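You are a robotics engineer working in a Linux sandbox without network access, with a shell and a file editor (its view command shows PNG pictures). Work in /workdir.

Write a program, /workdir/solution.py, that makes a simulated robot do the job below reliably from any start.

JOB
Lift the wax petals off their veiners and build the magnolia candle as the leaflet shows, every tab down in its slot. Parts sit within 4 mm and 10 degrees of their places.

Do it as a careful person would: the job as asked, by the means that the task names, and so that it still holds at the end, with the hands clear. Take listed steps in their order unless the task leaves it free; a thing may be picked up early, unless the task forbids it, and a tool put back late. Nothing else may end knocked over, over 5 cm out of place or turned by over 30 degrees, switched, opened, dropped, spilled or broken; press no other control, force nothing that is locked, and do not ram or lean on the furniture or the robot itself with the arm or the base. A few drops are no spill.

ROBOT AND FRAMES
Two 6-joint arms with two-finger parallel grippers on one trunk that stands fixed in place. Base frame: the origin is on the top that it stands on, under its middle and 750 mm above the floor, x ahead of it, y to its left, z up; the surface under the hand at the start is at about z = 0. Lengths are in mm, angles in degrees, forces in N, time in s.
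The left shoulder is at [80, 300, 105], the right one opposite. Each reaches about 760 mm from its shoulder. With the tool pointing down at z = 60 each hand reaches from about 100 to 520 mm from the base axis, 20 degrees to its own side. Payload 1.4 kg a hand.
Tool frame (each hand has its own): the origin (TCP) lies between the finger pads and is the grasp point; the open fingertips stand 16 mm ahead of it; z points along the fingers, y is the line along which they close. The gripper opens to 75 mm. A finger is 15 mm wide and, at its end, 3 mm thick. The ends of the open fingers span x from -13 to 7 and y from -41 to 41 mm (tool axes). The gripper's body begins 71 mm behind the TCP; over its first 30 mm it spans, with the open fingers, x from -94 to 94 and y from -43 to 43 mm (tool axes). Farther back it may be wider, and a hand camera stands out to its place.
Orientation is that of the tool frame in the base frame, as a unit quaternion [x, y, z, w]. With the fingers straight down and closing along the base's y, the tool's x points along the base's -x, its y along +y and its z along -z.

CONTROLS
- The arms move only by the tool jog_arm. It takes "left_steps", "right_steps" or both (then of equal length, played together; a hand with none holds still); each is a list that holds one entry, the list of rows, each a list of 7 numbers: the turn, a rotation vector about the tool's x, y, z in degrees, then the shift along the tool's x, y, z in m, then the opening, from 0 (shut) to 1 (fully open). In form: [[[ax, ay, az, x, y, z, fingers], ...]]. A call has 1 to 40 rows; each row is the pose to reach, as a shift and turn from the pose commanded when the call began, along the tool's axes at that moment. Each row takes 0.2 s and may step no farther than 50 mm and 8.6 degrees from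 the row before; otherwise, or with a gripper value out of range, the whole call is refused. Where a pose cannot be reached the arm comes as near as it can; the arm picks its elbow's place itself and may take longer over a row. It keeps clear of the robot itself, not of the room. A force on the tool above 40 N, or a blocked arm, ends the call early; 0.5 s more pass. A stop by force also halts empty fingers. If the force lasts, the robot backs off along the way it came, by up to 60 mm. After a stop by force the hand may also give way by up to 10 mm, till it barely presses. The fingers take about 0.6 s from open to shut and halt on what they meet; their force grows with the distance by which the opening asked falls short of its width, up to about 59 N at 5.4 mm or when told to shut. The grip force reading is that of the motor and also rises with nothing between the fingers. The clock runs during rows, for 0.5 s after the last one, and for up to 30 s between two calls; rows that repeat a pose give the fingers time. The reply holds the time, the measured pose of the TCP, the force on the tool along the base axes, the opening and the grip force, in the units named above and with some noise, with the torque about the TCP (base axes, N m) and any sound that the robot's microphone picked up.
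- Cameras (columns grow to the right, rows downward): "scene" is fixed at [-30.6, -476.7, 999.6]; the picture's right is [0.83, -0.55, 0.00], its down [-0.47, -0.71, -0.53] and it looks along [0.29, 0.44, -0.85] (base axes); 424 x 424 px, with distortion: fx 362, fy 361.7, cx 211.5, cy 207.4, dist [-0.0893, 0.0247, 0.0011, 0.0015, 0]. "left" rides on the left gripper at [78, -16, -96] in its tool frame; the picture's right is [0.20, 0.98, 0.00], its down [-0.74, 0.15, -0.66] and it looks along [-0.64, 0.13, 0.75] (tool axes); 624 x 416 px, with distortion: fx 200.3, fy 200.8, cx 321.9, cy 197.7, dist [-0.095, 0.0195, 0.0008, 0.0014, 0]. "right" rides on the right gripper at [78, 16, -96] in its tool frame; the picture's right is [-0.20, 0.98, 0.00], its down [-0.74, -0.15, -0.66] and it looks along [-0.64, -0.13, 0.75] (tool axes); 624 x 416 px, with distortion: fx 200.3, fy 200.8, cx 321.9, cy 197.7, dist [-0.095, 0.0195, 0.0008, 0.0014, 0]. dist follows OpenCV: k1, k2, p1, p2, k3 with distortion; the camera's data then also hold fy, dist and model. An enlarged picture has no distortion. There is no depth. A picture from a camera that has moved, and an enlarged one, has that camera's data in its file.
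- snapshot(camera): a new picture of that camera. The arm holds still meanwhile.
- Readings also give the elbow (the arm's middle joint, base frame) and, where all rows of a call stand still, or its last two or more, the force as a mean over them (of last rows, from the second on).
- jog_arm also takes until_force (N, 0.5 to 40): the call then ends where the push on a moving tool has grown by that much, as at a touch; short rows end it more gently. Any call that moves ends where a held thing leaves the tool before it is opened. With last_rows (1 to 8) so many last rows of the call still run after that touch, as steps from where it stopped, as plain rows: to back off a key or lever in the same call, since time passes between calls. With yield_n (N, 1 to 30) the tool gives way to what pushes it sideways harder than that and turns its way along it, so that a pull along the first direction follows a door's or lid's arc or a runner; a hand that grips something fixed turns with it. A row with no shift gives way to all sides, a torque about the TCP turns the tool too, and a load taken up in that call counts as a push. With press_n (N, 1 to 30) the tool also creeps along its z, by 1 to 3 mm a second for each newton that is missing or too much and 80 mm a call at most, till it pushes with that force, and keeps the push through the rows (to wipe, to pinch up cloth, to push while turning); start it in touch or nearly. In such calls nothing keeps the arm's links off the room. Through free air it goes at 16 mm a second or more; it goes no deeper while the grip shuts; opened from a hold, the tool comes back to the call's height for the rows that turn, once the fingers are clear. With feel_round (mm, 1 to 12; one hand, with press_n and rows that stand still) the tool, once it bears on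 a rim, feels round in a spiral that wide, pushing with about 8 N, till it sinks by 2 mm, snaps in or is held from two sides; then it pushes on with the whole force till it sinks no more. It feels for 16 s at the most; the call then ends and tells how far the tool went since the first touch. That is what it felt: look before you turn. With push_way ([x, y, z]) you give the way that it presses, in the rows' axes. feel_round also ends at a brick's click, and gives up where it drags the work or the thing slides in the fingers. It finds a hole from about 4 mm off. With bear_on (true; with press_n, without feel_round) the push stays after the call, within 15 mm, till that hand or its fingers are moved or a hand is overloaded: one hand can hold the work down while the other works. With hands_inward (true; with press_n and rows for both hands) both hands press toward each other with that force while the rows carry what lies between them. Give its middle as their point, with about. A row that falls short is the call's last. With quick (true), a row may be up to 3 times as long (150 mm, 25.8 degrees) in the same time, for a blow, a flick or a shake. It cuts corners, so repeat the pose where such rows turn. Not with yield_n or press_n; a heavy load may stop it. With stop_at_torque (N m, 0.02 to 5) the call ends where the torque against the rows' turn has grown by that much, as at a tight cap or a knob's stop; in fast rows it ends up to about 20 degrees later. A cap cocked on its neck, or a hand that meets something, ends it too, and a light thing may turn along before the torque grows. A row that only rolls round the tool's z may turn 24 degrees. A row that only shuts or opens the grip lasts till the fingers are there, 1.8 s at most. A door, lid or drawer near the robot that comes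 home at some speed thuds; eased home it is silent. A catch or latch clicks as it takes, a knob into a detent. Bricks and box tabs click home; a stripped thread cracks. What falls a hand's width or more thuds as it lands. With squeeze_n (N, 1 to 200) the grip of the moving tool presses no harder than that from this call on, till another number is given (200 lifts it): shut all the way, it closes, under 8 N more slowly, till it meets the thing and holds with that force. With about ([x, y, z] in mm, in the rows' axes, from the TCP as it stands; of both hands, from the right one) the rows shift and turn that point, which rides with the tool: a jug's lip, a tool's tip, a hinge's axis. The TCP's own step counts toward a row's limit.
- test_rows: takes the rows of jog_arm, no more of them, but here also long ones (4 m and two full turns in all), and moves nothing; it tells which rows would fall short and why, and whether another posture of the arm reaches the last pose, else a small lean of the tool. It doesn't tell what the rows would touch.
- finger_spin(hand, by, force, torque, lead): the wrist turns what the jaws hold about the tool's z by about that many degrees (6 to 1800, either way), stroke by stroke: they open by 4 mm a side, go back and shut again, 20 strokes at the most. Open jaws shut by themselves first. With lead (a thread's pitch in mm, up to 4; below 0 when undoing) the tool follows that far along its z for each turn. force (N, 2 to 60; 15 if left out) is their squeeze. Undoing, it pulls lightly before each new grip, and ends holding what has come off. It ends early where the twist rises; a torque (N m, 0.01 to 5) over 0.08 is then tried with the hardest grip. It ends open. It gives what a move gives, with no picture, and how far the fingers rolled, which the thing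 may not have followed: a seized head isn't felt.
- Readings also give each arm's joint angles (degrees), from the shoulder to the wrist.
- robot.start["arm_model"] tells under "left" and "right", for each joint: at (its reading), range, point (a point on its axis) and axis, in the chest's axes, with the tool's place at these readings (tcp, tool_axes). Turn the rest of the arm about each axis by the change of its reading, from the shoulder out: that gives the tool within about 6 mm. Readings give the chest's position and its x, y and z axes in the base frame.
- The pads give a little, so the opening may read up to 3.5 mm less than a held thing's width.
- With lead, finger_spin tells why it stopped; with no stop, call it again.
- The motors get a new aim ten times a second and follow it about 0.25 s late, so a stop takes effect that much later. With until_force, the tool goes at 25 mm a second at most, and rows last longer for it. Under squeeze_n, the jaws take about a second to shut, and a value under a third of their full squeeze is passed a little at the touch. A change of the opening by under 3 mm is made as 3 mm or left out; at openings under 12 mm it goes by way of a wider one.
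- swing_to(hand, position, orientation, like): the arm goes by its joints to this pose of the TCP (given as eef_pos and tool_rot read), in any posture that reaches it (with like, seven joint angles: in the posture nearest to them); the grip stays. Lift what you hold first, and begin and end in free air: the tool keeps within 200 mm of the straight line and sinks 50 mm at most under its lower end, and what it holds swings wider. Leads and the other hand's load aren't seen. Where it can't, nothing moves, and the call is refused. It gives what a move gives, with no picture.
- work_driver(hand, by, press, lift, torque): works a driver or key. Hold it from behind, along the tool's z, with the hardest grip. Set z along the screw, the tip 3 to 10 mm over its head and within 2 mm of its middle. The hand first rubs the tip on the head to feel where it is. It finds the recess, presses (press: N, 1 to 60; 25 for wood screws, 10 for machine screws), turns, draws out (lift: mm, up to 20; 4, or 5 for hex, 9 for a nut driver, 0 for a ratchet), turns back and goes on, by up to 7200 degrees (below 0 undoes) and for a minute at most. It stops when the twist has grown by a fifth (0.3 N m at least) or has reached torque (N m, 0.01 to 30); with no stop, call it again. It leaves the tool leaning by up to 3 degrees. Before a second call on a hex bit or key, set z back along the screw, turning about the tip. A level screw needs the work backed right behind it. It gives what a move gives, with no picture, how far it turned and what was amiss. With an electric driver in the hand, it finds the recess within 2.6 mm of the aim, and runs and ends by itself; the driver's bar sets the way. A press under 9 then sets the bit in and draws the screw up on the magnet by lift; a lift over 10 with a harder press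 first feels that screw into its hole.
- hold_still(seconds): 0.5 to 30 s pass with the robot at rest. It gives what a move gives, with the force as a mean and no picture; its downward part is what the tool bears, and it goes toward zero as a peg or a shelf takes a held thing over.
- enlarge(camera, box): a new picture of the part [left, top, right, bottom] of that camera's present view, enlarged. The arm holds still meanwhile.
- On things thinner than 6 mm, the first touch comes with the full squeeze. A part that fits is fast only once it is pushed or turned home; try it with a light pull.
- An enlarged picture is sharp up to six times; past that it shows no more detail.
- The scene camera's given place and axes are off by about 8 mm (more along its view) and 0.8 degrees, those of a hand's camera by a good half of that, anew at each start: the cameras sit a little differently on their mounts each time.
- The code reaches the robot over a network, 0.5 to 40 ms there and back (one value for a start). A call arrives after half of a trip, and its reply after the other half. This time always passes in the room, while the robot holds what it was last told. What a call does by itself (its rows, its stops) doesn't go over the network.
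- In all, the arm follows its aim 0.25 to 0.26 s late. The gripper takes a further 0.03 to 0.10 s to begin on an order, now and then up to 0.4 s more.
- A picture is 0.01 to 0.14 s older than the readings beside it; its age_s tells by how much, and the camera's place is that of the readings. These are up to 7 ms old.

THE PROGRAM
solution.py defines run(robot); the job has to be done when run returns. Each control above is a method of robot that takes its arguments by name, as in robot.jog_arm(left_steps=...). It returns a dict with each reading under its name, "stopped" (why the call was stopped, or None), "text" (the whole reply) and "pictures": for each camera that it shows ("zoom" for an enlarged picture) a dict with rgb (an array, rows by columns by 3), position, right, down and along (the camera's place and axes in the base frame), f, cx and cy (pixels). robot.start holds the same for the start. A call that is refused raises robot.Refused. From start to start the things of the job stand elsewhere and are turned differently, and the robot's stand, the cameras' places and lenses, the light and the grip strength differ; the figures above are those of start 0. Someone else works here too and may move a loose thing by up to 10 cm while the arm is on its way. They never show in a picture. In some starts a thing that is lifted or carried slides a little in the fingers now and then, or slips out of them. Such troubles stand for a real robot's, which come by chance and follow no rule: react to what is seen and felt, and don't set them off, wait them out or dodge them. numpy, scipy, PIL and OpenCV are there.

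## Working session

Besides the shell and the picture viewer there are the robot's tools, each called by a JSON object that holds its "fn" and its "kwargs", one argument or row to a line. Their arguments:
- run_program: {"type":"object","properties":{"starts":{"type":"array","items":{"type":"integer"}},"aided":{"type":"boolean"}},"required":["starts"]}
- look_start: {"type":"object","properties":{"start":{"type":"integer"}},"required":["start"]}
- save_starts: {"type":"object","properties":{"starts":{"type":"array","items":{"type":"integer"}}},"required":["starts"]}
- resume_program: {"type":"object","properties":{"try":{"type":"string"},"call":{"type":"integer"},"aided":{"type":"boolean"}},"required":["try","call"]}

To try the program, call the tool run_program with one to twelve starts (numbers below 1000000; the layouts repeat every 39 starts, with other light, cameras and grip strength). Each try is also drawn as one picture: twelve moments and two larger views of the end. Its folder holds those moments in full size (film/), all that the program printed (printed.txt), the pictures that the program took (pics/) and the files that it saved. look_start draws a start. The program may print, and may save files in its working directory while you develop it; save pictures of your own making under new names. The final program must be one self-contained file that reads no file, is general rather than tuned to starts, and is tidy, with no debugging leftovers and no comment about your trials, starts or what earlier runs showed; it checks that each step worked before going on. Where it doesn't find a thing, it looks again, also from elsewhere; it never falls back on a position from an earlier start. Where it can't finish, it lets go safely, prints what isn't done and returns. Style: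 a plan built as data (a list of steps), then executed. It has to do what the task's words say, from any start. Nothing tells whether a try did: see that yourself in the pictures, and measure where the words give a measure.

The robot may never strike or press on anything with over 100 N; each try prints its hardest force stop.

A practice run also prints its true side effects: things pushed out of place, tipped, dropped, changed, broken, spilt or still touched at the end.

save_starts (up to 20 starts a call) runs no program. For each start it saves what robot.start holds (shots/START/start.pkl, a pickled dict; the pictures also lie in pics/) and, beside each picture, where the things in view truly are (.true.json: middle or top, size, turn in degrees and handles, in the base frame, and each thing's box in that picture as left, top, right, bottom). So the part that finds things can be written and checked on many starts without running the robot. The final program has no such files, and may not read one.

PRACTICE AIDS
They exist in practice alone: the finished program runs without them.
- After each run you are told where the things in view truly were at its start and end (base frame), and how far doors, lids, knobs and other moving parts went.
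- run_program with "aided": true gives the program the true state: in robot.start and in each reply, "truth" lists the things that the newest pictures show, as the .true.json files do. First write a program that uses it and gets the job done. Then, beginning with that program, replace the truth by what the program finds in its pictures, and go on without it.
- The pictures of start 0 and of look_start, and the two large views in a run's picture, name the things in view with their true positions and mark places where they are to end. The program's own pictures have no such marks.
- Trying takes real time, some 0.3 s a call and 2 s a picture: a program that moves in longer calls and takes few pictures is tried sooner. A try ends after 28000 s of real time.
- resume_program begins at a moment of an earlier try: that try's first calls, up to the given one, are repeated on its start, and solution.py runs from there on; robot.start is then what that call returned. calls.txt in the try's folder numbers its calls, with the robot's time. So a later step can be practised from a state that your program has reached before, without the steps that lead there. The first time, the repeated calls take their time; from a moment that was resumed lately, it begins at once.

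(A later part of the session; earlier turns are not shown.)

```bash
cd /workdir && cat parts/c_room* parts/d_shapes*
```

```text
# ---------------------------------------------------------------- room

# A finger's cross-sections in the tool frame: z, x of its back and front, y of its inner and outer face.
FINGER = np.array([[15.2, -4.75, 5.7, 0.15, 2.8], [13.7, -6.06, 6.75, 0.09, 3.0], [4, -14.9, 6.7, 0.07, 4.8],
                   [-3, -20.9, 6.7, 0.24, 6.06], [-10, -27.3, 6.5, 0.73, 7.35], [-20, -36.3, 6.7, 1.33, 10.8],
                   [-32, -47.2, 6.7, 2.06, 15.95], [-42, -71, 6.7, 2, 21], [-50, -92, 6.7, 2, 25],
                   [-68, -94, 6.7, 2, 27]])
CELL, CORNER, CELLS = 4.0, np.array([-160.0, -900.0]), (240, 450)
CELL_CENTRES = np.float32(CORNER + CELL * (grid(*map(np.arange, CELLS)) + 0.5)).reshape(*CELLS, 2)
LEVELS = (1.0, 9, 17, 24, 47, 60, 75, 100)      # what reaches over 24 may have a thin tip as high as a veiner's
TALL = 1000.0
ROBOT_BODY = (((60, 300), 72, 165), ((60, -300), 72, 165), ((0, 0), 50, 130), ((-60, 0), 55, TALL))


def finger_points(opening):
    points = []
    for z, back, front, _, thickness in FINGER[:7]:
        across = np.linspace(back, front, int((front - back) / 10) + 2)
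        outer = opening / 2 + thickness
        points += [grid(across, [-outer, outer], [z]), grid(across[[0, -1]], [-opening / 2, opening / 2], [z])]
    return np.concatenate(points)


def palm_points(side, opening):
    outer = opening / 2 + 26
    return np.concatenate([
        grid([-45, -20, 6], [-outer, outer], [-42]),
        grid([-59], [5 - outer, 22 - outer, outer - 22, outer - 5], [-37]),
        grid([-75], [-outer, 22 - outer, outer - 22, outer], [-43]),
        grid([-94], np.linspace(-outer, outer, 8), [-50, -72]),
        grid([-50, 10], np.linspace(-1, 1, 5) * max(outer, 43), [-70]),
        grid([-75, -15], [-25, 25], [-110, -150]),
        grid([84], [-16 * side - 12, -16 * side + 12], [-92]),
        grid([68, 101], [-16 * side - 12, -16 * side + 12], [-108]),
        grid([20, 45], [-10 * side], [-115])])


def arm_points(side, q):
    """Points round the elbow, the wrist and the wrist's motor."""
    elbow, wrist, _ = chain(side, q)
    R = rot("z", q[..., 0]) @ rot("y", q[..., 1:4].sum(-1) - 180)
    ring = grid([-35, 35], [-35, 35], [0])
    return np.concatenate([elbow[..., None, :] + ring, wrist[..., None, :] + ring,
                           apply(pose(R, wrist), grid([100], [-28, 28], [-35, 70]))], -2)


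def cells(points):
    index = ((points[..., :2] - CORNER) * (1 / CELL)).astype(int)
    return np.clip(index[..., 0], 0, CELLS[0] - 1), np.clip(index[..., 1], 0, CELLS[1] - 1)


def disc(point, radius):
    x, y = CELL_CENTRES[:, :1, 0] - point[0], CELL_CENTRES[:1, :, 1] - point[1]
    return x ** 2 + y ** 2 < radius ** 2


def widened(heights, mm):
    size = 2 * round(mm / CELL) + 1
    return cv2.dilate(heights, cv2.getStructuringElement(cv2.MORPH_ELLIPSE, (size, size)))


def open_room(heights):
    """Distance from each cell to the nearest that isn't bare table."""
    return cv2.distanceTransform(np.uint8(heights == 0), cv2.DIST_L2, 5) * CELL


class Room:
    """Heights of what stands on the table: a place is free from where bare table shows through it."""

    def __init__(self):
        x, y = np.moveaxis(CELL_CENTRES, -1, 0)
        # Only the air between and above the hands' home places is taken as free unseen.
        self.unseen = np.where((abs(y) < 430) & (x < 560), np.maximum(95, 1.5 * (x - 440)), TALL).astype(np.float32)
        self.seen = np.full(CELLS, TALL, np.float32)

    def carve(self, picture, bare):
        for level in LEVELS:
            index = np.nonzero(self.seen > level)
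            points = np.c_[CELL_CENTRES[index], np.full(len(index[0]), level)]
            free = picture.lookup(bare, points) > 0
            self.seen[index[0][free], index[1][free]] = level if level > LEVELS[0] else 0

    def heights(self):
        heights = np.minimum(self.seen, self.unseen)
        for foot, radius, height in ROBOT_BODY:
            heights[disc(foot, radius)] = height
        return heights


class Obstacles:
    """A height map made ready for checking one arm's postures against it."""

    def __init__(self, arm, heights):
        self.arm, self.heights = arm, heights
        self.tight, self.medium, self.wide = (widened(heights, mm) for mm in (4, 8, 20))
        self.walls = np.where(disc((60, 300 * arm.side), 100), 0, self.medium)

    @staticmethod
    def above(heights, points):
        return (points[..., 2] - heights[cells(points)]).min(-1)

    def hand_room(self, q, opening, finger_map, palm_map):
        arm = self.arm
        T = arm.tool(q)
        palm = np.minimum(self.above(palm_map, apply(T, palm_points(arm.side, opening))),
                          self.above(self.walls, arm_points(arm.side, q + arm.offsets)) - 35)
        return self.above(finger_map, apply(T, finger_points(opening))), palm

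    def in_transit(self, q, opening, load=None, narrow=False):
        """Air under the lowest point of the hand and its load, with a wide berth as a rule."""
        heights = self.tight if narrow else self.wide
        air = np.minimum(*self.hand_room(q, opening, heights, heights))
        if load is None:
            return air
        return np.minimum(air, self.above(heights, apply(self.arm.tool(q), load)))

    def lifted(self, q, height, load=None):
        """Postures that take the hand straight up from q, leaning outward about its lowest point where they must."""
        arm, path = self.arm, []
        T, leans = arm.tool(q), np.arange(0, 50, 1.5)
        points = apply(T, [[0, 0, FINGER[0, 0]]] if load is None else load)
        pivot = points[points[:, 2].argmin()]
        swung = pose(rot("z", q[0]) @ rot("y", -leans) @ rot("z", -q[0]), pivot) @ pose(at=-pivot) @ T
        for rise in np.linspace(0, height, int(height / 20) + 2)[1:] if height > 0 else []:
            options = arm.solve(raised(swung, rise))
            fits = margin(options) > min(2.0, margin(q))
            if not fits.any():
                break
            path.append(options[fits.argmax()])
        return path

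    def route(self, goal, opening, load=None):
        """Waypoints from the present posture to goal: up, across and down, as low as is safe; None if there are none."""
        arm = self.arm
        points = np.concatenate([finger_points(opening), palm_points(arm.side, opening)]
                                + ([] if load is None else [load]))
        lowest = [apply(arm.tool(q), points)[:, 2].min() for q in (arm.q, goal)]
        for narrow, folded, level in itertools.product((False, True), (False, True), (48, 70, 95, 120, 150, 190)):
            up, down = (self.lifted(q, level - low, load) for q, low in zip((arm.q, goal), lowest))
            across = [([arm.q] + up)[-1], ([goal] + down)[-1]]
            if folded:
                across[1:1] = [np.r_[q[0], -8, 75, 80, 0, q[5]] for q in across]
            path = np.concatenate([np.linspace(a, b, int(arm.steps(a, b, 12, 4)) + 2)
                                   for a, b in zip(across, across[1:])])
            air = self.in_transit(path, opening, load, narrow)
            leaving = narrow * min(8, (air > 12).argmax())
            if air[leaving:].min() > 12:
                return up + across[1:-1] + down[::-1] + [goal]
        return None

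    def viewpoints(self, target, distances, opening, load=None):
        """Safe postures that show the target clear of the hand, and the camera's place in each."""
        arm = self.arm
        yaw, lean, side = grid(np.arange(-180, 180, 20), np.arange(-10, 60, 12), np.arange(-48, 49, 12)).T
        bearing = np.degrees(np.arctan2(target[1] - 300 * arm.side, target[0] - 60))
        R = rot("z", bearing) @ rot("y", -lean) @ rot("x", side) @ DOWN @ rot("z", yaw)
        sights = unit(np.array([[0, -0.3, 1], [-0.4, -0.4, 1], [0.4, -0.4, 1], [0, -0.6, 1]]))
        spots = apply(arm.mount, np.concatenate([d * sights for d in distances]))
        q = arm.solve(pose(R[:, None], target - spots @ R.transpose(0, 2, 1)).reshape(-1, 4, 4))
        q = q[(margin(q) > 4) & (abs(q[:, 0]) < 110)]
        q = q[self.in_transit(q, opening, load) > 20]
        return q, (arm.tool(q) @ arm.mount)[:, :3, 3]


# ---------------------------------------------------------------- shapes

class Mesh:
    """Closed tubes, each given as a stack of rings. Its tint is the colour mix in which it stands out."""

    def __init__(self, tubes, tint=(0, 0, 0), roughness=0.12):
        self.tint, self.roughness, faces, first = np.array(tint, float), roughness, [], 0
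        self.vertices = np.concatenate([rings.reshape(-1, 3) for rings in tubes])
        for rings in tubes:
            index = first + np.arange(rings[..., 0].size).reshape(rings.shape[:2])
            turned, j = np.roll(index, -1, 1), np.arange(rings.shape[1] // 2 - 1)
            walls = np.stack([index[:-1], turned[:-1], turned[1:], index[1:]], -1).reshape(-1, 4)
            cap = np.c_[j, j + 1, -2 - j, -1 - j]
            quads = np.r_[walls, index[0][cap][:, ::-1], index[-1][cap]]
            triangles = np.r_[quads[:, :3], quads[:, [0, 2, 3]]]
            outward = np.linalg.det(self.vertices[triangles]).sum() > 0
            faces.append(triangles if outward else triangles[:, ::-1])
            first += index.size
        self.faces = np.concatenate(faces)
        a, b, c = self.vertices[self.faces.T]
        self.normals = np.cross(b - a, c - a)
        self.levels = (self.normals * a).sum(1)
        self.edges = np.stack([self.faces, np.roll(self.faces, -1, 1)], -1).reshape(-1, 2)
        pairs = np.lexsort(np.sort(self.edges, 1).T).reshape(-1, 2)
        self.neighbours = np.zeros(len(self.edges), int)
        self.neighbours[pairs] = pairs[:, ::-1] // 3

    def facing(self, eye):
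        return self.normals @ eye > self.levels

    def outline(self, eye):
        """Points of the outline seen from eye, its directions there, and the tint of each."""
        front = self.facing(eye)
        start, end = self.vertices[self.edges[np.repeat(front, 3) & ~front[self.neighbours]].T]
        seen_length = np.cumsum(norm(np.cross(end - start, unit(start - eye))))
        share = np.interp(np.arange(0.7, seen_length[-1], OUTLINE_STEP), np.r_[0, seen_length],
                          np.arange(len(start) + 1))
        k = share.astype(int)
        way = (end - start)[k]
        return start[k] + (share - k)[:, None] * way, unit(way), np.tile(self.tint, (len(k), 1))


def round_rings(profile, sides=24):
    circle = rot("z", np.arange(sides) * 360 / sides)[:, :, 0]
    return np.array([radius * circle + height * UP for radius, height in profile])


def box_rings(sections):
    """Rings from sections given as x from, x to, y from, y to, z."""
    return np.array([[[a, c, z], [b, c, z], [b, d, z], [a, d, z]] for a, b, c, d, z in sections], float)


OUTLINE_STEP = 1.5
BLADE_KNOTS = np.array([0, .07, .15, .25, .35, .45, .55, .65, .75, .83, .9, .95, .985, 1])
BLADE_RINGS = np.r_[0, .035, .07, .11, np.arange(.15, .86, .05), .88, .91, .935, .955, .972, .985, .995]


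def blade_rings(length, leans, root, half_widths, cups, across=9):
    """A blade that rises from its root along z and leans toward x, its rims cupped inward."""
    along = np.linspace(0, 1, 201)
    lean = np.radians(CubicSpline(np.linspace(0, 1, len(leans)), leans)(along))
    heading = np.c_[np.sin(lean), 0 * lean, np.cos(lean)]
    spine = [root[0], 0, root[1]] + (np.cumsum(heading, 0) - (heading + heading[0]) / 2) * length / 200
    pick = np.round(BLADE_RINGS * 200).astype(int)
    inward = np.cross(heading[pick], [0, 1, 0])[:, None]
    width, cup = (CubicSpline(-np.sqrt(1 - BLADE_KNOTS), np.r_[values, 0])(-np.sqrt(1 - BLADE_RINGS))[:, None, None]
                  for values in (half_widths, cups))
    v = np.linspace(-1, 1, across)[:, None]
    middle = spine[pick, None] + inward * cup * v ** 2 + width * v * [0, 1, 0]
    return np.concatenate([middle + 1.45 * inward, (middle - 1.45 * inward)[:, ::-1]], 1)


def tab_rings(length, half_thickness, half_width):
    x, y = half_thickness, half_width
    return box_rings([(-x, x, 1 - y, y - 1, -length), (-x, x, -y, y, 2 - length),
                      (-x, x, -y, y, -length / 2), (-x, x, -y, y, 0)])


@dataclass(eq=False, repr=False)
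class Kind:
    """A sort of part. Its origin is at the top of its tab, and z points up when it is seated."""
    name: str
    body: np.ndarray
    tab: np.ndarray
    tint: tuple
    rest_tilts: tuple           # how it tilts about y on the table, as a rule and when it is overturned
    other_attitudes: list       # (tilt, roll) in which it may be found where something props it
    seated_lean: float          # how far it leans outward in its slot
    roughness: float = 0.12     # how far its real outline strays from this model

    def __post_init__(self):
        self.mesh = Mesh([self.body, self.tab], self.tint, self.roughness)
        self.crown = Mesh([self.body], self.tint, self.roughness)
        self.whole = [(self.mesh, np.eye(4))]
        self.middle = (self.body.max((0, 1)) + self.body.min((0, 1))) / 2
        self.inner = (self.body[:, ::3] + self.body.mean(1, keepdims=True)).reshape(-1, 3) / 2
        self.foot = self.tab[0].mean(0)
        rings = np.concatenate([np.linspace(a, b, int(norm(b - a).max() / 4) + 1, endpoint=False)
                                for a, b in zip(self.body, self.body[1:])] + [self.body[-1:]])
        self.skin = np.r_[rings, (rings + np.roll(rings, 1, 1)) / 2].reshape(-1, 3)
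        R = rot("y", self.rest_tilts[0])
        self.usual_height = R[2] @ self.middle - (self.mesh.vertices @ R[2]).min()


WHITE = Kind(
    "white petal",
    blade_rings(length=69.4, leans=(40.97, 62.56, 65.09, 46.09), root=(-0.94, -1.12),
                half_widths=(3.54, 10.41, 15.43, 20.67, 24.61, 27.12, 28.15, 27.79, 25.74, 22.57, 18.13, 13.27, 7.29),
                cups=(-0.27, 1.14, 2.52, 3.6, 5.55, 7.68, 8.02, 7.04, 6.63, 5.44, 3.4, 1.56, 0.3)),
    tab_rings(13.54, 1.82, 5.0), tint=(1, -0.8, 0), rest_tilts=(39.4, -152), seated_lean=4.2,
    other_attitudes=[(2, 0), (20, 0), (55, 0), (30, -30), (30, 30), (-130, 0), (-170, 0), (-150, -30), (-150, 30)])
PINK = Kind(
    "pink petal",
    blade_rings(length=59.77, leans=(10.99, 39.61, 43.67, 25.72), root=(-1.25, -2.76),
                half_widths=(5.21, 5.46, 7.63, 11.45, 15.31, 18.38, 20.01, 19.94, 18.47, 16.17, 12.94, 9.46, 5.11),
                cups=(-1.01, -0.18, -0.04, 0, 0.96, 3.15, 4.24, 3.58, 3.66, 3.28, 1.99, 0.79, 0.15)),
    tab_rings(12.6, 1.76, 5.0), tint=(0.7, -1, 0.4), rest_tilts=(59.8, -131), seated_lean=4.2,
    other_attitudes=[(2, 0), (40, 0), (75, 0), (50, -30), (50, 30), (-110, 0), (-150, 0), (-130, -30), (-130, 30)])
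HEART = Kind(
    "heart", round_rings([(9.47, 0), (10.94, 5.87), (10.94, 25.05), (6.47, 31.1)]),
    round_rings([(4.9, -12.9), (5.9, -11.9), (5.9, 0)]), tint=(0.8, 0, -0.8), rest_tilts=(0, 90), seated_lean=0,
    other_attitudes=[(30, 0), (60, 0), (115, 0)], roughness=0.3)

OUTER_SLOTS = [pose(rot("z", a), rot("z", a) @ [32, 0, 28]) for a in range(36, 360, 72)]
INNER_SLOTS = [pose(rot("z", a), rot("z", a) @ [18, 0, 36]) for a in range(0, 360, 72)]
FIFTHS = pose(rot("z", np.arange(0, 360, 72)))
CENTRE_HOLE = pose(at=(0, 0, 36))
SLOT_HALF_SIZE, CHAMFER = np.array([2.22, 5.32, 0]), 1.22


class FlowerBase(Mesh):
    """The base, known by the mouths of its slots and the rims of its lower tier and its dish."""

    def __init__(self):
        super().__init__([round_rings([(62, 0), (62, 12), (40, 13), (39, 27), (24, 27), (23, 35)])])
        mouth = [(n, u) for n in ([1, 0, 0], [-1, 0, 0]) for u in (-.7, -.35, 0, .35, .7)]
        mouth += [(n, u) for n in ([0, 1, 0], [0, -1, 0]) for u in (-.4, .4)]
        normals = np.array([n for n, _ in mouth], float)
        points = SLOT_HALF_SIZE * (normals + np.cross(UP, normals) * [[u] for _, u in mouth]) - CHAMFER * UP
        slots = np.array(OUTER_SLOTS + INNER_SLOTS)
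        self.mouths = apply(slots, points).reshape(-1, 3)
        self.mouth_normals = (normals @ slots[:, :3, :3].transpose(0, 2, 1)).reshape(-1, 3)

    def outline(self, eye):
        sight, out = unit(eye - self.mouths), rot("z", np.arange(0, 360, 4))[:, :, 0]
        clear = ((UP - self.mouth_normals) * sight).sum(1) > 0.42
        edges = [(self.mouths, self.mouth_normals, clear, (0, -0.6, 0))]
        for radius, height, fillet, tint in ((40.12, 28, 1.3, (0, 1, -1)), (62, 14, 2.2, (-1, 1.5, -1))):
            centres = out * (radius - fillet) + (height - fillet) * UP
            sight = unit(eye - centres)
            lean = (sight * out).sum(1, keepdims=True)
            sign = 1 if radius < 50 else -1
            edges.append((centres + fillet * unit(out * sight[:, 2:] - lean * UP), out, lean[:, 0] < -0.05,
                          sign * np.array(tint)))
        edges.append((out * 40.12 + 14 * UP, out, out @ eye - 40.12 > 0.1 * norm(eye), (0, 1, -1)))
        return (np.concatenate([points[seen] for points, _, seen, _ in edges]),
                np.concatenate([np.cross(UP, normals[seen]) for _, normals, seen, _ in edges]),
                np.concatenate([np.tile(tint, (seen.sum(), 1)) for _, _, seen, tint in edges]))


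BASE = FlowerBase()


def finger_mesh(width, sections=FINGER):
    rings = np.array([[[a, c, z], [b - 0.7, c, z], [b, c + 0.7, z], [b, d - 0.7, z], [b - 0.7, d, z], [a, d, z]]
                      for z, a, b, c, d in sections]) + [0, width / 2, 0]
    return Mesh([rings, rings * [1, -1, 1]], (0, -1, 0))
```

```bash
cd /workdir && cat parts/e_vision* parts/f_finding*
```

```text
# ---------------------------------------------------------------- vision

@dataclass
class Estimate:
    """A pose, the covariance of a twist in its own frame, and the share of its outline that was found."""
    pose: np.ndarray
    cov: np.ndarray
    score: float = 0.0

    def loosened(self, degrees, mm, about=(0, 0, 0)):
        """The same, less sure by turns and shifts along the base axes about a point of the body."""
        carry = adjoint(pose(self.pose[:3, :3].T, about))
        return Estimate(self.pose, self.cov + carry @ spread(degrees, mm) @ carry.T, self.score)


def guess(T, degrees, mm, about=(0, 0, 0)):
    return Estimate(T, np.zeros((6, 6))).loosened(degrees, mm, about)


def sample(image, uv, interpolation=cv2.INTER_LINEAR):
    flat = uv.reshape(-1, 2).astype(np.float32)
    padded = np.resize(flat, (len(flat) // 1000 + 1, 1000, 2))
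    values = cv2.remap(image, padded, None, interpolation)
    return values.reshape((-1,) + image.shape[2:])[:len(flat)].reshape(uv.shape[:-1] + image.shape[2:])


class Picture:
    """A picture from a hand's camera; it is placed by that arm's present calibration."""

    def __init__(self, arm, data):
        self.arm, self.q, self.width, self.rgb = arm, arm.q, arm.width, data.get("rgb")
        self.focal = np.array([data["f"], data.get("fy", data["f"])])
        self.centre = np.array([data["cx"], data["cy"]])
        self.distortion = np.array(data.get("dist", np.zeros(5)), float)
        self.size = np.array(self.rgb.shape[1::-1])

    @property
    def camera(self):
        return self.arm.tool(self.q) @ self.arm.mount

    def pixels(self, local):
        """Where points in the camera's frame show in the picture."""
        flat = local[..., :2] / np.maximum(local[..., 2:], 1.0)
        if self.distortion.any():
            r2 = np.minimum((flat ** 2).sum(-1, keepdims=True), 6)
            flat = flat * (1 + self.distortion[0] * r2 + self.distortion[1] * r2 ** 2)
        return flat * self.focal + self.centre

    def project(self, points):
        return self.pixels(apply(inv(self.camera), points))

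    def inside(self, uv, border=0):
        return ((uv >= border) & (uv <= self.size - 1 - border)).all(-1)

    def lookup(self, image, points):
        return sample(image, self.project(points), cv2.INTER_NEAREST)

    def at_height(self, uv, height):
        """The points at a given height that show at these pixels."""
        flat = ((np.reshape(uv, (-1, 1, 2)) - self.centre) / self.focal)
        flat = cv2.undistortPoints(flat, np.eye(3), self.distortion)[:, 0]
        camera = self.camera
        rays = np.c_[flat, np.ones(len(flat))] @ camera[:3, :3].T
        return camera[:3, 3] + rays * (height - camera[2, 3]) / np.minimum(rays[:, 2:], -1e-3)

    def hand(self):
        return finger_mesh(self.width), self.arm.tool(self.q)

    def depths(self, bodies, behind=None):
        """Distance to the nearest of the (mesh, pose) pairs at each pixel."""
        image, corners, view = np.full(self.size[::-1], 1e4, np.float32), [np.zeros((0, 3, 3))], inv(self.camera)
        for mesh, T in bodies:
            corners.append(apply(view @ T, mesh.vertices)[mesh.faces[mesh.facing(inv(view @ T)[:3, 3])]])
        corners = np.concatenate(corners)
        uv = self.pixels(corners)
        shown = (corners[..., 2].min(1) > 10) & (uv.max(1) > 0).all(1) & (uv.min(1) < self.size).all(1)
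        depth, uv = corners[shown, :, 2].mean(1), np.round(uv[shown] * 16).astype(np.int32)
        for k in np.argsort(-depth):
            cv2.fillConvexPoly(image, uv[k], float(depth[k]), cv2.LINE_8, 4)
        return image if behind is None else np.minimum(image, behind)


def find_edges(picture, uv, normals, tints, reach):
    """Offset in pixels along each normal to the best edge within reach, and that edge's contrast."""
    step = max(0.5, reach / 14)
    offsets = step * np.arange(-int(reach / step) - 4, int(reach / step) + 5)
    line = uv[:, None] + offsets[:, None] * normals[:, None]
    aside = (normals[:, None, ::-1] * [1, -1]) * max(1.0, step)
    colours = sum(sample(picture.rgb, line + k * aside) * picture.arm.balance for k in (-1, 0, 1)) / 3
    light = colours.mean(2)
    profile = (colours * tints[:, None]).sum(2) / (0.6 * light + 0.4 * light.mean(1, keepdims=True) + 20)
    fall = -gaussian_filter1d(profile, max(0.8 / step, 0.8), axis=1, order=1) * max(2 / step, 2)
    k = (fall * np.exp(-0.35 * (offsets / reach) ** 2))[:, 3:-3].argmax(1) + 3
    before, peak, after = (fall[np.arange(len(k)), k + i] for i in (-1, 0, 1))
    between = np.clip(0.5 * (before - after) / np.minimum(before - 2 * peak + after, -1e-9), -1, 1)
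    return offsets[k] + step * between, peak * (peak >= np.maximum(before, after))


def visible_outline(picture, body, T, cover):
    """The outline of a body (meshes with poses) at pose T, without what it hides itself or cover hides."""
    view = inv(picture.camera) @ T
    parts = []
    for mesh, P in body:
        points, ways, tints = mesh.outline(inv(view @ P)[:3, 3])
        parts.append((apply(P, points), ways @ P[:3, :3].T, tints, np.full(len(points), mesh is BASE)))
    points, ways, tints, engraved = map(np.concatenate, zip(*parts))
    uv, normals, depth = outline_in_picture(picture, view, points, ways)
    own = picture.depths([(mesh, T @ P) for mesh, P in body if mesh is not BASE])
    beyond = sample(own, uv + 2.5 * normals, cv2.INTER_NEAREST)
    outer = np.where(engraved, beyond > depth, beyond > depth + (15 if len(body) > 1 else 100))
    seen = picture.inside(uv, 4) & (sample(cover, uv, cv2.INTER_NEAREST) > depth - 2)
    return points[outer & seen], ways[outer & seen], tints[outer & seen], outer.sum()


def outline_in_picture(picture, view, points, ways):
    local = apply(view, points)
    uv = picture.pixels(local)
    way = unit(picture.pixels(local + 0.1 * ways @ view[:3, :3].T) - uv)
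    return uv, way[:, ::-1] * [-1, 1], local[:, 2]


def cover_of(picture, others=()):
    """Depths of the fingers and of other bodies, a little widened."""
    return cv2.erode(picture.depths([picture.hand(), *others]), np.ones((11, 11), np.uint8))


def cover_for(kind, picture, others):
    """The same, taking in parts of its own kind behind a part, against which its outline doesn't show."""
    alike = picture.depths([(mesh, T) for mesh, T in others if mesh in (kind.mesh, kind.crown)])
    return np.where(alike < 1000, 0, cover_of(picture, others))


def track(picture, body, prior, cover, reaches=(4, 2.5, 1.5, 0.8, 0.6)):
    """Fits a body's outline to the edges in an enlarged picture, searching within each reach (mm) in turn."""
    T, prior_weight = prior.pose, np.linalg.inv(prior.cov)
    for turn, reach in enumerate(reaches):
        if turn % 2 == 0:
            points, ways, tints, whole = visible_outline(picture, body, T, cover)
            if len(points) < 12:
                return Estimate(prior.pose, prior.cov)
        view = inv(picture.camera) @ T
        uv, normals, depth = outline_in_picture(picture, view, points, ways)
        scale = picture.focal[0] / depth
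        offsets, contrast = find_edges(picture, uv, normals, tints, max(reach * np.median(scale), 2))
        gradient = np.c_[normals, -(normals * (uv - picture.centre)).sum(1) / picture.focal[0]] @ view[:3, :3]
        J, gaps, step = np.c_[np.cross(points, gradient), gradient], offsets / scale, np.zeros(6)
        trust, noise = np.clip(contrast / 0.04 - 0.5, 0, 1), max(reach / 4, body[0][0].roughness, 0.4 / np.median(scale))
        for _ in range(5):
            agreement = trust / (1 + ((gaps - J @ step) / noise) ** 2)
            weighted = J.T * agreement / (3 * noise) ** 2
            information = weighted @ J + prior_weight
            step = np.linalg.solve(information, weighted @ gaps + prior_weight @ to_twist(inv(T) @ prior.pose))
        T = T @ from_twist(step)
    found = trust * np.exp(-0.5 * ((gaps - J @ step) / (2 * noise)) ** 2)
    return Estimate(T, np.linalg.inv(information), found.sum() / max(len(points), 0.4 * whole))


# ---------------------------------------------------------------- finding things

TABLE_COLOUR = np.array([0.85, 1, 0.85], np.float32)
BASE_BODY = [(BASE, np.eye(4))]
BASE_MIDDLE = np.array([0, 0, 30.0])


def white_balance(picture):
    """Gains that give the green table its usual colour in this camera."""
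    colours = picture.rgb.reshape(-1, 3) + np.float32(1)
    ratios = colours / colours[:, 1:2]
    green = (ratios[:, 0] < 0.94) & (ratios[:, 2] < 0.96) & (colours[:, 1] > 50)
    return TABLE_COLOUR / np.median(ratios[green], 0) if green.mean() > 0.03 else picture.arm.balance


def chroma(picture, blur=0.7):
    """Log ratios of red and blue to green, zero on the table, and the brightness of green."""
    colours = cv2.GaussianBlur(picture.rgb * picture.arm.balance, (0, 0), blur)
    red, green, blue = np.moveaxis(np.log(colours / TABLE_COLOUR + 2), -1, 0)
    return red - green, blue - green, colours[..., 1]


def pixels_per_mm(picture, point):
    return picture.focal[0] / max(apply(inv(picture.camera), point)[2], 20)


def wide_view(arm):
    picture = Picture(arm, arm.robot.snapshot(camera=arm.name)["pictures"][arm.name])
    arm.balance = white_balance(picture)
    return picture


def close_view(arm, points, border):
    """An enlarged picture of these points and of border mm round them."""
    lens, points = Picture(arm, arm.lens), np.reshape(points, (-1, 3))
    uv = np.clip(lens.project(points), 0, lens.size)
    half = np.ptp(uv, axis=0) / 2 + border * pixels_per_mm(lens, points.mean(0))
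    half = np.clip((half / lens.size).max(), 0.085, 0.5) * lens.size
    corner = np.clip((uv.min(0) + uv.max(0)) / 2 - half, 0, lens.size - 2 * half)
    reply = arm.robot.enlarge(camera=arm.name, box=[int(v) for v in np.r_[corner, corner + 2 * half]])
    return Picture(arm, reply["pictures"]["zoom"])


def bare_table(picture):
    """Pixels that surely show the table; crumbs of wax on it don't count."""
    red, blue, green = chroma(picture, 1.2)
    bare = cv2.medianBlur(np.uint8((np.hypot(red, blue) < 0.1) & (green > 25) & (cover_of(picture) > 1000)), 5)
    crumb, doubt = (cv2.getStructuringElement(cv2.MORPH_ELLIPSE, (2 * round(mm * picture.focal[0]) + 1,) * 2)
                    for mm in (3.5 / picture.camera[2, 3], 0.007))
    return cv2.erode(cv2.morphologyEx(bare, cv2.MORPH_CLOSE, crumb), doubt)


def match(picture, image, poses, probes, reach, step):
    """Slides each pose over the table to where its probes, (pixels, weights), score best in the image."""
    steps = np.arange(-reach, reach + 0.1, step)
    shifts, middle = grid(steps, steps, [0]), poses[:, :3, 3].mean(0)
    slide = (picture.project(middle + shifts) - picture.project(middle))[:, None]
    image = cv2.GaussianBlur(image.astype(np.float32), (0, 0), 0.6 * step * pixels_per_mm(picture, middle))
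    scores = np.array([sample(image, uv + slide) @ weights for uv, weights in probes])
    return pose(at=shifts[scores.argmax(1)]) @ poses, scores.max(1)


def lime_spots(picture):
    """Places on the table where a patch of the base's colour and size shows, the likeliest first."""
    red, blue, green = chroma(picture)
    lime = cv2.morphologyEx(np.uint8((blue < -0.13) & (red < 0.12) & (green > 35)), cv2.MORPH_CLOSE, np.ones((5, 5)))
    spots = []
    for contour in cv2.findContours(lime, cv2.RETR_EXTERNAL, cv2.CHAIN_APPROX_NONE)[0]:
        if len(contour) > 30:
            rim = picture.at_height(cv2.convexHull(contour), 25)
            (x, y), radius = cv2.minEnclosingCircle(np.float32(rim[:, :2]))
            area = cv2.contourArea(np.float32(rim[:, :2]))
            if 30 < radius < 62 and area > 1800 and 100 < x < 650 and abs(y) < 550:
                spots.append((abs(radius - 43) / 10 - area / (np.pi * radius ** 2) * 3, x, y))
    return [np.array([x, y, BASE_MIDDLE[2]]) for _, x, y in sorted(spots)]


def find_base(picture, spot):
    """The base's pose, as an arm that may not be calibrated yet sees it near the given spot."""
    ring = lambda radius, height, first: rot("z", np.arange(first, 360, 72))[:, :, 0] * radius + height * UP
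    dark = np.concatenate([ring(32, 27, 36), ring(18, 35, 0), ring(0, 35, 0), ring(52, 14, 0), ring(52, 14, 36)])
    bright = np.concatenate([ring(32, 28, 0), ring(32, 28, 14), ring(32, 28, 58), ring(20, 36, 36), ring(11, 36, 0)])
    lime = (picture.rgb * picture.arm.balance) @ np.float32([0, 1, -1])
    lime = np.clip(lime / np.percentile(lime, 98), 0.3, 0.8)
    yaw, nearer = grid(np.arange(-36, 36, 6), np.arange(-0.12, 0.13, 0.06)).T
    poses = pose(rot("z", yaw), spot - BASE_MIDDLE + nearer[:, None] * (picture.camera[:3, 3] - spot))
    weights = np.r_[-np.ones(len(dark)), np.ones(len(bright))]
    probes = [(uv, weights) for uv in picture.project(apply(poses, np.r_[dark, bright]))]
    poses, scores = match(picture, lime, poses, probes, 40, 2.5)
    cover = cover_of(picture)
    fits = [track(picture, BASE_BODY, guess(poses[k], 5, 15, BASE_MIDDLE), cover, (3, 2.5, 2, 1.5, 1, 0.6, 0.6))
            for k in np.argsort(-scores)[:3]]
    return max(fits, key=lambda fit: fit.score)


def find_fingers(picture):
    """Where the fingers really are in a picture of them."""
    body, cover = [(finger_mesh(picture.width, FINGER[:7]), np.eye(4))], picture.depths([])
    return track(picture, body, guess(picture.arm.tool(picture.q), 0.5, 3), cover, (5, 4, 3, 2, 1.2, 0.6, 0.6))


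class Sighting:
    """A fit of the base or of the fingers, kept as the camera saw it."""

    def __init__(self, picture, fit, of_base):
        self.picture, self.seen, self.of_base = picture, inv(picture.camera) @ fit.pose, of_base
        cov = fit.loosened(0.25, 0.8).cov if of_base else fit.loosened(0.5, 0.1).cov
        self.whitening = np.linalg.cholesky(np.linalg.inv(cov)).T

    def error(self, base):
        picture = self.picture
        error = inv(picture.camera @ self.seen) @ (base if self.of_base else picture.arm.tool(picture.q))
        fifths = np.round(heading(error) / 72)
        error = self.whitening @ to_twist(error @ pose(rot("z", -72 * fifths)))
        return error / (1 + error @ error / 40) ** 0.25


def calibrate(arms, sightings, base):
    """Fits the joints' offsets and the cameras' mounts to the sightings; returns the base's pose."""
    sizes = np.tile(np.r_[np.full(6, 2.0), np.radians([0.5] * 3), 3, 3, 8], len(arms))

    def placed(x):
        for arm, values in zip(arms, (x[3:] * sizes).reshape(-1, 12)):
            arm.offsets, arm.mount_error = values[:6], values[6:]
        return pose(rot("z", x[2]), [x[0], x[1], 0])

    def residuals(x):
        T = placed(x)
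        return np.concatenate([x[3:]] + [sighting.error(T) for sighting in sightings])

    present = np.concatenate([np.r_[arm.offsets, arm.mount_error] for arm in arms]) / sizes
    return placed(least_squares(residuals, np.r_[base[:2, 3], heading(base), present], ftol=1e-4, max_nfev=25).x)


def colour_masks(picture):
    """Pixels of each kind's colour. A white petal may blush at its root and fade to cream at its tip."""
    red, blue, green = chroma(picture)
    lit = green > 55
    pink = lit & (red > 0.41) & (blue > 0.17)
    return {WHITE: (green > 85) & (red + blue > 0.36) & (blue > 0.07) & ~pink, PINK: pink,
            HEART: lit & (red > 0.22) & (blue < -0.42)}


def likeness(picture, kind):
    """How well each pixel suits the kind, from 0 to 1."""
    red, blue, green = chroma(picture)
    if kind is HEART:
        return np.clip((red - blue - 0.55) / 0.3, 0, 1)
    if kind is PINK:
        return np.clip((red + blue - 0.3) / 0.3, 0, 1)
    pale = np.clip((red - 0.05) / 0.1, 0, 1) * np.clip((blue + 0.08) / 0.06, 0, 1) * np.clip((green - 65) / 30, 0, 1)
    rosy, bright = (red + blue - 0.33) / 0.04, (green / np.median(green) - 1.55) / 0.35
    return pale * (0.6 + 0.4 * np.clip(np.maximum(rosy, bright), 0, 1))


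def colour_spots(picture):
    """(kind, place on the table) of every patch that may be a part."""
    spots = []
    for kind, mask in colour_masks(picture).items():
        room = cv2.distanceTransform(cv2.morphologyEx(np.uint8(mask), cv2.MORPH_CLOSE, np.ones((3, 3))), cv2.DIST_L2, 3)
        for _ in range(25):
            _, radius, _, uv = cv2.minMaxLoc(room)
            if radius < 1.9:
                break
            place = picture.at_height(uv, kind.usual_height)[0]
            scale = pixels_per_mm(picture, place)
            cv2.circle(room, uv, int(max(radius * 1.5, 30 * scale)), 0, -1)
            if 4 < radius / scale < 45 and -60 < place[0] < 720 and abs(place[1]) < 800:
                spots.append((kind, place))
    return spots


def resting(kind, R, middle):
    """Poses with the given orientations that touch the table, their middles over the given place."""
    at = middle - R @ kind.middle
    at[..., 2] = -(kind.mesh.vertices @ R[..., 2, :, None]).min((-1, -2))
    return pose(R, at)


def refit(kind, start, pictures, covers, reaches):
    """Carries an estimate through the pictures in turn, allowing for the arm's error between them."""
    scores = []
    for picture, cover in zip(pictures, covers):
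        prior = start.loosened(0.4, 1.2, kind.middle) if scores else start
        start = track(picture, kind.whole, prior, cover, reaches)
        scores.append(start.score)
    return Estimate(start.pose, start.cov, np.mean(scores))


def rough_poses(kind, attitudes, place, picture, floor):
    """Poses near a place in these attitudes, one for every turn, and how well each suits the picture's colours."""
    eye = picture.camera[:3, 3]
    R = np.concatenate([rot("z", np.arange(0, 360, 15 if tilt or kind is not HEART else 360)) @ rot("x", roll)
                        @ rot("y", tilt) for tilt, roll in attitudes])
    poses, probes = raised(resting(kind, R, place), floor), []
    poses[:, :2, 3] += np.outer((apply(poses, kind.middle)[:, 2] - place[2]) / (eye[2] - place[2]), eye[:2] - place[:2])
    for T in poses:
        points, ways, _ = kind.mesh.outline(apply(inv(T), eye))
        uv, normals, depth = outline_in_picture(picture, inv(picture.camera) @ T, points[::3], ways[::3])
        normals *= 2.2 * picture.focal[0] / depth[:, None]
        probes.append((np.r_[uv - normals, uv + normals], np.repeat([1, -0.8], len(uv)) / (len(uv) + 20)))
    return match(picture, likeness(picture, kind), poses, probes, 27, 3)


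def find_part(kind, place, pictures, others, floor):
    """The pose of a part that lies near a place, about floor mm over the table, as the last picture shows it."""
    covers, colour = [cover_of(picture, others) for picture in pictures], likeness(pictures[-1], kind)
    usual, overturned = ([(tilt, 0)] for tilt in kind.rest_tilts)
    best = Estimate(np.eye(4), np.eye(6))
    # Attitudes, how far off they may be in degrees and mm, how many to try, and the fit that makes them needless.
    for attitudes, degrees, mm, tries, enough in ((usual, 1.5, 2.5, 3, 1), (overturned, 4, 3, 3, 1),
                                                  (kind.other_attitudes, 12, 6, 12, 0.8)):
        if best.score > enough:
            break
        poses, scores = rough_poses(kind, attitudes, place, pictures[0], floor)
        to_beat = best.score + 0.02 * (attitudes is not usual)
        for _ in range(tries):
            T = poses[scores.argmax()]
            start = guess(T, [degrees + floor / 3] * 2 + [12], [8, 8, mm + floor / 3], kind.middle)
            fit = refit(kind, start, pictures, covers, (5, 4, 3, 2, 1.2, 0.7, 0.7))
            fit.score *= np.clip(pictures[-1].lookup(colour, apply(fit.pose, kind.inner)).mean() / 0.5, 0, 1)
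            best = fit if fit.score > max(best.score, to_beat) else best
            scores[np.trace(poses[:, :3, :3] @ T[:3, :3].T, axis1=1, axis2=2) > 2.75] = -9
            if best.score > 0.8 or scores.max() < 0:
                break
    return best
```

```bash
cd /workdir && cat parts/g_planning* 
```

```text
# ---------------------------------------------------------------- grasps and moves

FINGER_TIP = FINGER[0, 0]
SLOT_DEPTH = 11.7
SLOTS = {WHITE: OUTER_SLOTS, HEART: [CENTRE_HOLE], PINK: INNER_SLOTS}     # in the order of building
SPINS = {WHITE: np.eye(4)[None], PINK: np.eye(4)[None], HEART: pose(rot("z", np.arange(0, 360, 20)))}
PROPS = {WHITE: (0, 42, 50, 58), PINK: (0, 34, 42, 50, 58), HEART: (0,)}     # raised this far, it still falls back
TIP_AIR = 0.8       # left between the fingertips and the table
LINE_OF_SIGHT = np.linspace([18, 0, -10], [74, 0, -90], 7)      # from near the fingertips to the hand's camera
WITHDRAWN = pose(at=-50 * UP)
SHOVES = np.concatenate([mm * rot("z", np.arange(0, 360, 30))[:, :, 0] for mm in (30, 60)])


def seat_of(kind, slot):
    """The pose, on the base, of a part whose tab is down in that slot."""
    return SLOTS[kind][slot] @ pose(at=-kind.foot - SLOT_DEPTH * UP)


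def standing(kind, slot):
    """The same once it is let go and leans on the slot's outer wall."""
    lean = kind.seated_lean
    return SLOTS[kind][slot] @ pose(rot("y", lean), [-0.09 * lean, 0, -SLOT_DEPTH]) @ pose(at=-kind.foot)


@dataclass(eq=False)
class Grasp:
    pose: np.ndarray    # the tool in the part's frame
    width: float        # of the part between the pads
    opening: float      # on the way in
    give: float         # how much higher it may be taken to spare the table
    cost: float
    for_slots: bool = True
    endwise: bool = False       # the fingers come and go along their length, not from above

    def turned(self, spin):
        return replace(self, pose=spin @ self.pose)


PUSHING = Grasp(np.eye(4), 0, 14, 5, 3.0, False)


def tool_at(point, R, depth):
    return pose(R, point - R @ [0.5, 0, FINGER_TIP - depth])


def rim_grasps(kind, along, depths, leans, **sizes):
    """Across the blade by its two rims, with the camera over the tab or over the tip, where it sees one of its faces."""
    rim = kind.body[:, 8:10].mean(1)
    point = np.array([np.interp(along, BLADE_RINGS, rim[:, 0]), 0, np.interp(along, BLADE_RINGS, rim[:, 2])])
    face, grasps = unit(np.cross(rim[-1] - rim[0], [0, 1, 0])), []
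    for lean, spin in itertools.product(leans, (0, 180)):
        T = tool_at(point, rot("y", -lean) @ DOWN @ rot("z", spin), np.interp(lean, (-24, 16), depths))
        sight = abs(angle_between(apply(T, [78, 0, -96]) - kind.middle, face) - 90)
        if sight > 15:
            grasps.append(Grasp(T, cost=abs(lean) / 200 + max(24 - sight, 0) / 14, **sizes))
    return grasps


def tab_grasps(kind, height):
    """By the tab, to draw a petal whose rims are hemmed in out into the open."""
    R = rot("y", kind.rest_tilts[0])
    point = height * UP
    depth = R[2] @ point - (kind.mesh.vertices @ R[2]).min() - TIP_AIR
    grasps = []
    for (lean, spin), roll in itertools.product([(0, 180), (-15, 180), (-30, 180), (-28, 0)], (-20, 0, 20)):
        level = rot("y", lean) @ DOWN @ rot("z", spin)
        corner = [6.7 if spin else -5.0, 0, FINGER_TIP]
        at = [depth * np.tan(np.radians(-lean - (0 if spin else 40))).clip(max=0), 0, -depth] - level @ corner
        at[2] += max(0, -depth - apply(pose(level, at), [-corner[0], 0, FINGER_TIP])[2])
        T = pose(R.T @ rot("x", roll), point) @ pose(level, at)
        grasps.append(Grasp(T, 10, 19, 5 if spin else 2, 1.5 + abs(roll) / 40, False))
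    return grasps


def overturned_grasps(kind):
    """By the tab that sticks up from an overturned petal: by its edges to shift it, by its faces to turn it over."""
    R = rot("y", -kind.rest_tilts[1])
    edges = [Grasp(tool_at(-3.5 * UP, R @ rot("y", lean) @ DOWN @ rot("z", spin), 0), 10, 22, 4, 0.3, False)
             for lean in (0, 20) for spin in (0, 180)]
    faces = [Grasp(tool_at(-3.5 * UP, rot("z", spin), 0), 3.6, 14, 2, 0.3, False, True) for spin in (-90, 90)]
    return edges + faces


GRASPS = {
    WHITE: rim_grasps(WHITE, 0.61, (7, 7), range(-8, 50, 8), width=54.5, opening=66, give=3.5)
    + tab_grasps(WHITE, -2.5) + overturned_grasps(WHITE),
    PINK: rim_grasps(PINK, 0.75, (8, 4), range(-38, 66, 6), width=38, opening=48, give=1.5)
    + tab_grasps(PINK, 0) + overturned_grasps(PINK),
    HEART: [Grasp(tool_at(17 * UP, rot("y", lean) @ DOWN, 9 - abs(lean) / 15), 21, 38, 4, abs(lean) / 40)
            for lean in range(-60, 61, 15)]}


def hand_distance(points, width):
    """Least distance from the hand to points in the tool frame; below zero if one is inside it."""
    x, y, z = np.moveaxis(points, -1, 0)
    back, front, inner, outer = (np.interp(-z, -FINGER[:, 0], column) for column in FINGER[:, 1:].T)
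    y = abs(y) - width / 2
    finger = np.stack([np.maximum(0.76 * (back - x), x - front), np.maximum(inner - y, y - outer), z - FINGER_TIP], -1)
    palm = np.stack([abs(x) - 100, y - 30, z + 66], -1)
    return np.minimum(*(norm(np.maximum(d, 0)) + np.minimum(d.max(-1), 0) for d in (finger, palm))).min(-1)


def slot_clearances(kind, grip, width):
    """The hand's distance at a slot from the earlier layers, then from a part in each next slot round."""
    layers = list(SLOTS)[:list(SLOTS).index(kind)]
    below = [apply(standing(k, s), k.skin) for k in layers for s in range(len(SLOTS[k]))]
    groups = [np.concatenate([BASE.vertices] + below)]
    groups += [apply(standing(kind, s), kind.skin) for s in range(1, len(SLOTS[kind]))]
    view = inv(seat_of(kind, 0) @ grip)
    return np.array([hand_distance(apply(view, points), width) for points in groups])


@functools.cache
def clearances_of(kind):
    return np.array([slot_clearances(kind, grasp.pose, grasp.width + 5) - 99 * (not grasp.for_slots)
                     for grasp in GRASPS[kind]])


def crowding(clearances, slot, taken):
    """Cost of working at a slot while those in the set taken are filled."""
    count = clearances.shape[-1]
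    least = clearances[..., [0] + [(s - slot) % count for s in taken if s != slot]].min(-1)
    return np.where(least > 0.5, np.exp(-(least.clip(0.5) - 2) / 1.5), np.inf)


def surface(kind, T):
    return apply(T, np.r_[kind.skin, kind.tab.reshape(-1, 3), kind.tab.mean(1)])


def stamp(heights, kind, T):
    points = surface(kind, T)
    np.maximum.at(heights, cells(points), np.maximum(points[:, 2], 1))
    return heights


def room_under(kind, T):
    """How high anything under a part can reach: nothing is there if it lies flat on the table."""
    points, heights = surface(kind, T), np.full(CELLS, TALL, np.float32)
    flat = points[:, 2].min() < 6 and min(angle_between(T[2, :3], R[2]) for R in rot("y", kind.rest_tilts)) < 5
    np.minimum.at(heights, cells(points), 0 if flat or kind is HEART else np.maximum(points[:, 2] - 4, 0))
    return -widened(-heights, 4)


def above_table(T, grasp, floor=0.0):
    """How far the tool must be raised for its open fingertips to clear the table."""
    return np.maximum(floor + TIP_AIR - apply(T, finger_points(grasp.opening)[:16])[..., 2].min(-1), 0)


def posture_cost(obstacles, tools, opening, rise, on_table):
    """Cost of holding the tool at each pose and rise mm over it; infinite where it can't be done."""
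    arm = obstacles.arm
    q = arm.solve(tools)
    free = np.minimum(margin(q), margin(arm.solve(raised(tools, rise))))
    cost, can = np.full(free.shape, np.inf), free > 1.5
    reach = norm(tools[can][:, :2, 3] - [60, 300 * arm.side])
    total = np.exp(-(free[can] - 2) / 4) + np.maximum(reach - 430, 0) / 200
    fingers, palm = obstacles.hand_room(q[can], opening, obstacles.heights, obstacles.medium)
    total += 0.4 * np.maximum(8 - palm, 0) + np.select([palm < -4, palm < 3], [np.inf, 3])
    if on_table:
        points, sight = apply(tools[can], finger_points(opening)), apply(tools[can], LINE_OF_SIGHT)
        near = [obstacles.above(heights, points) for heights in (obstacles.tight, obstacles.medium)]
        total += sum(weight * np.clip(-air, 0, 15) for weight, air in zip((0.6, 0.12, 0.03), [fingers] + near))
        total += np.where(fingers < -9, np.inf, 1.5 * (obstacles.above(obstacles.heights, sight) < 0))
    cost[can] = total
    return cost


def table_cost(obstacles, kind, poses, grasp):
    """Cost of a grasp on a part at each pose, and the turn about its own axis that gives it."""
    tools = poses[:, None] @ SPINS[kind] @ grasp.pose
    lift = above_table(tools, grasp, np.minimum(apply(poses, kind.mesh.vertices)[..., 2].min(-1), 3)[:, None])
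    cost = posture_cost(obstacles, raised(tools, lift), grasp.opening, 25, True)
    if grasp.endwise:
        cost += posture_cost(obstacles, tools @ WITHDRAWN, grasp.opening, 25, False)
    cost += np.where(lift > grasp.give, np.inf, 0.5 * (lift / grasp.give) ** 2)
    return cost.min(1), cost.argmin(1)


def pushes(obstacles, kind, T):
    """The best way to make each of the SHOVES with a part at T: the cost, the tool's pose at the start, and its stroke."""
    points = apply(T, np.r_[kind.skin[::5], kind.tab.mean(1)])
    middle = np.r_[apply(T, kind.middle)[:2], max(points[:, 2].min(), 0)]
    which, gap, yaw, lean = grid(range(len(SHOVES)), (13, 22), range(0, 360, 45), range(5)).T
    shifts = SHOVES[which.astype(int)]
    ways = unit(shifts)
    along, across = (axis @ (middle - points).T for axis in (ways, np.cross(UP, ways)))
    behind = np.where(abs(across) < 11, along, 0).max(1) + gap
    R = rot("z", 90 * lean) @ rot("y", 22 * (lean > 0)) @ DOWN @ rot("z", yaw)
    starts = pose(R, middle - ways * behind[:, None] + 4 * UP - R @ [0, 0, FINGER_TIP])
    strokes = shifts + ways * (gap - 6)[:, None]
    own = Obstacles(obstacles.arm, stamp(obstacles.heights.copy(), kind, T))
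    cost = posture_cost(own, starts, PUSHING.opening, 25, True) + (lean > 0) * 0.2 + gap / 100
    for share in (0.5, 1):
        cost += posture_cost(obstacles, pose(at=share * strokes) @ starts, PUSHING.opening, 25, True) / 2
        cost += 12 * (obstacles.tight[cells(points + share * shifts[:, None])] > 1).mean(1)
    best = np.array([np.where(which == k, cost, np.inf).argmin() for k in range(len(SHOVES))])
    return np.where(which[best] == range(len(SHOVES)), cost[best], np.inf), starts[best], strokes[best]


def release_cost(obstacles, kind, rests, grasp):
    """Cost of leaving a held part on each resting place, and the pose in which to let it go."""
    poses = np.array([resting(kind, rests[:, :3, :3] @ rot("y", prop), apply(rests, kind.middle)) for prop in PROPS[kind]])
    costs, spins = map(np.array, zip(*(table_cost(obstacles, kind, T, grasp) for T in poses)))
    costs += np.array(PROPS[kind])[:, None] / 25
    best = costs.argmin(0), np.arange(len(rests))
    return costs[best], poses[best] @ SPINS[kind][spins[best]]


def slot_cost(obstacles, kind, base, grasp):
    """Cost of a grasp at each slot, apart from crowding, and the turn that gives it."""
    seats = base @ np.array([seat_of(kind, s) for s in range(len(SLOTS[kind]))])
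    cost = posture_cost(obstacles, seats[:, None] @ SPINS[kind] @ grasp.pose, grasp.width + 5, 32, False)
    return cost.min(1), cost.argmin(1)


class Planner:
    """Finds the cheapest chain of moves that fills a kind's slots. A part that can't go straight to a slot
    is set down on the table, or stood in another slot, and taken anew. A move costs 1 and more for its risks."""

    def __init__(self, kind, base, rests, table_maps, flower_maps):
        self.kind, self.base, self.rests = kind, base, rests
        self.table_maps, self.flower_maps = table_maps, flower_maps
        self.grasps, self.slots = GRASPS[kind], range(len(SLOTS[kind]))
        self.at_rest = np.array([[table_cost(m, kind, rests, g)[0] for g in self.grasps] for m in table_maps.values()])
        self.to_rest = np.array([[release_cost(m, kind, rests, g)[0] for g in self.grasps] for m in table_maps.values()])
        self.at_slot = np.array([[slot_cost(m, kind, base, g)[0] for g in self.grasps] for m in flower_maps.values()])
        self.taking = 1 + np.array([grasp.cost for grasp in self.grasps])
        self.sets = [frozenset(c) for n in range(len(self.slots), -1, -1) for c in itertools.combinations(self.slots, n)]
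        self.work = {taken: np.stack([self.at_slot[..., s] + crowding(clearances_of(kind), s, taken)
                                      for s in self.slots], -1) for taken in self.sets}
        self.to_finish = {taken: 0.0 if len(taken) == len(self.slots) else 200.0 for taken in self.sets}
        for taken in self.sets[1:] * 4:
            self.to_finish[taken] = min(self.to_finish[taken], self.adding(taken), self.restanding(taken)[0])

    def delivery(self, work, taken):
        """Cost of seating the held part in each slot and finishing from there."""
        return work + [np.inf if s in taken else self.to_finish[taken | {s}] for s in self.slots]

    def adding(self, taken):
        return (self.at_rest.min(-1) + self.taking + self.delivery(self.work[taken], taken).min(-1)).min()

    def restanding(self, taken):
        """(cost, slot, costs by arm and grasp) of the best move of a seated part to another slot."""
        options = [(np.inf, None, None)]
        for slot in taken:
            work = self.work[taken - {slot}]
            onward = np.delete(self.delivery(work, taken - {slot}), slot, -1).min(-1, initial=np.inf)
            costs = work[..., slot] + self.taking + onward + 1
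            options.append((costs.min(), slot, costs))
        return min(options, key=lambda option: option[0])

    def values(self, taken):
        """Cost to finish with a part in each arm and grasp, and with a part on each resting place."""
        in_hand = self.delivery(self.work[taken], taken).min(-1)
        for _ in range(4):
            resting_value = (self.at_rest + (self.taking + in_hand)[..., None]).min((0, 1))
            in_hand = np.minimum(in_hand, (self.to_rest + resting_value).min(-1))
        return in_hand, resting_value

    def destinations(self, arm, grasp, taken, missed):
        """(slot or None, pose) where a part held with this grasp could go, the best first."""
        kind = self.kind
        to_slots, spins = slot_cost(self.flower_maps[arm], kind, self.base, grasp)
        clearances = slot_clearances(kind, grasp.pose, grasp.width + 5) - 99 * (not grasp.for_slots)
        to_slots = self.delivery(to_slots + [crowding(clearances, s, taken) for s in self.slots], taken)
        to_rests, releases = release_cost(self.table_maps[arm], kind, self.rests, grasp)
        poses = np.r_[[self.base @ seat_of(kind, s) @ SPINS[kind][spins[s]] for s in self.slots], releases]
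        costs = np.r_[to_slots, to_rests + np.minimum(self.values(taken)[1], 400)]
        costs += sum(norm(apply(poses, kind.middle) - place) < 12 for place in missed) ** 2
        return [(int(k) if k in self.slots else None, poses[k]) for k in np.argsort(costs)[:25] if costs[k] < np.inf]
```

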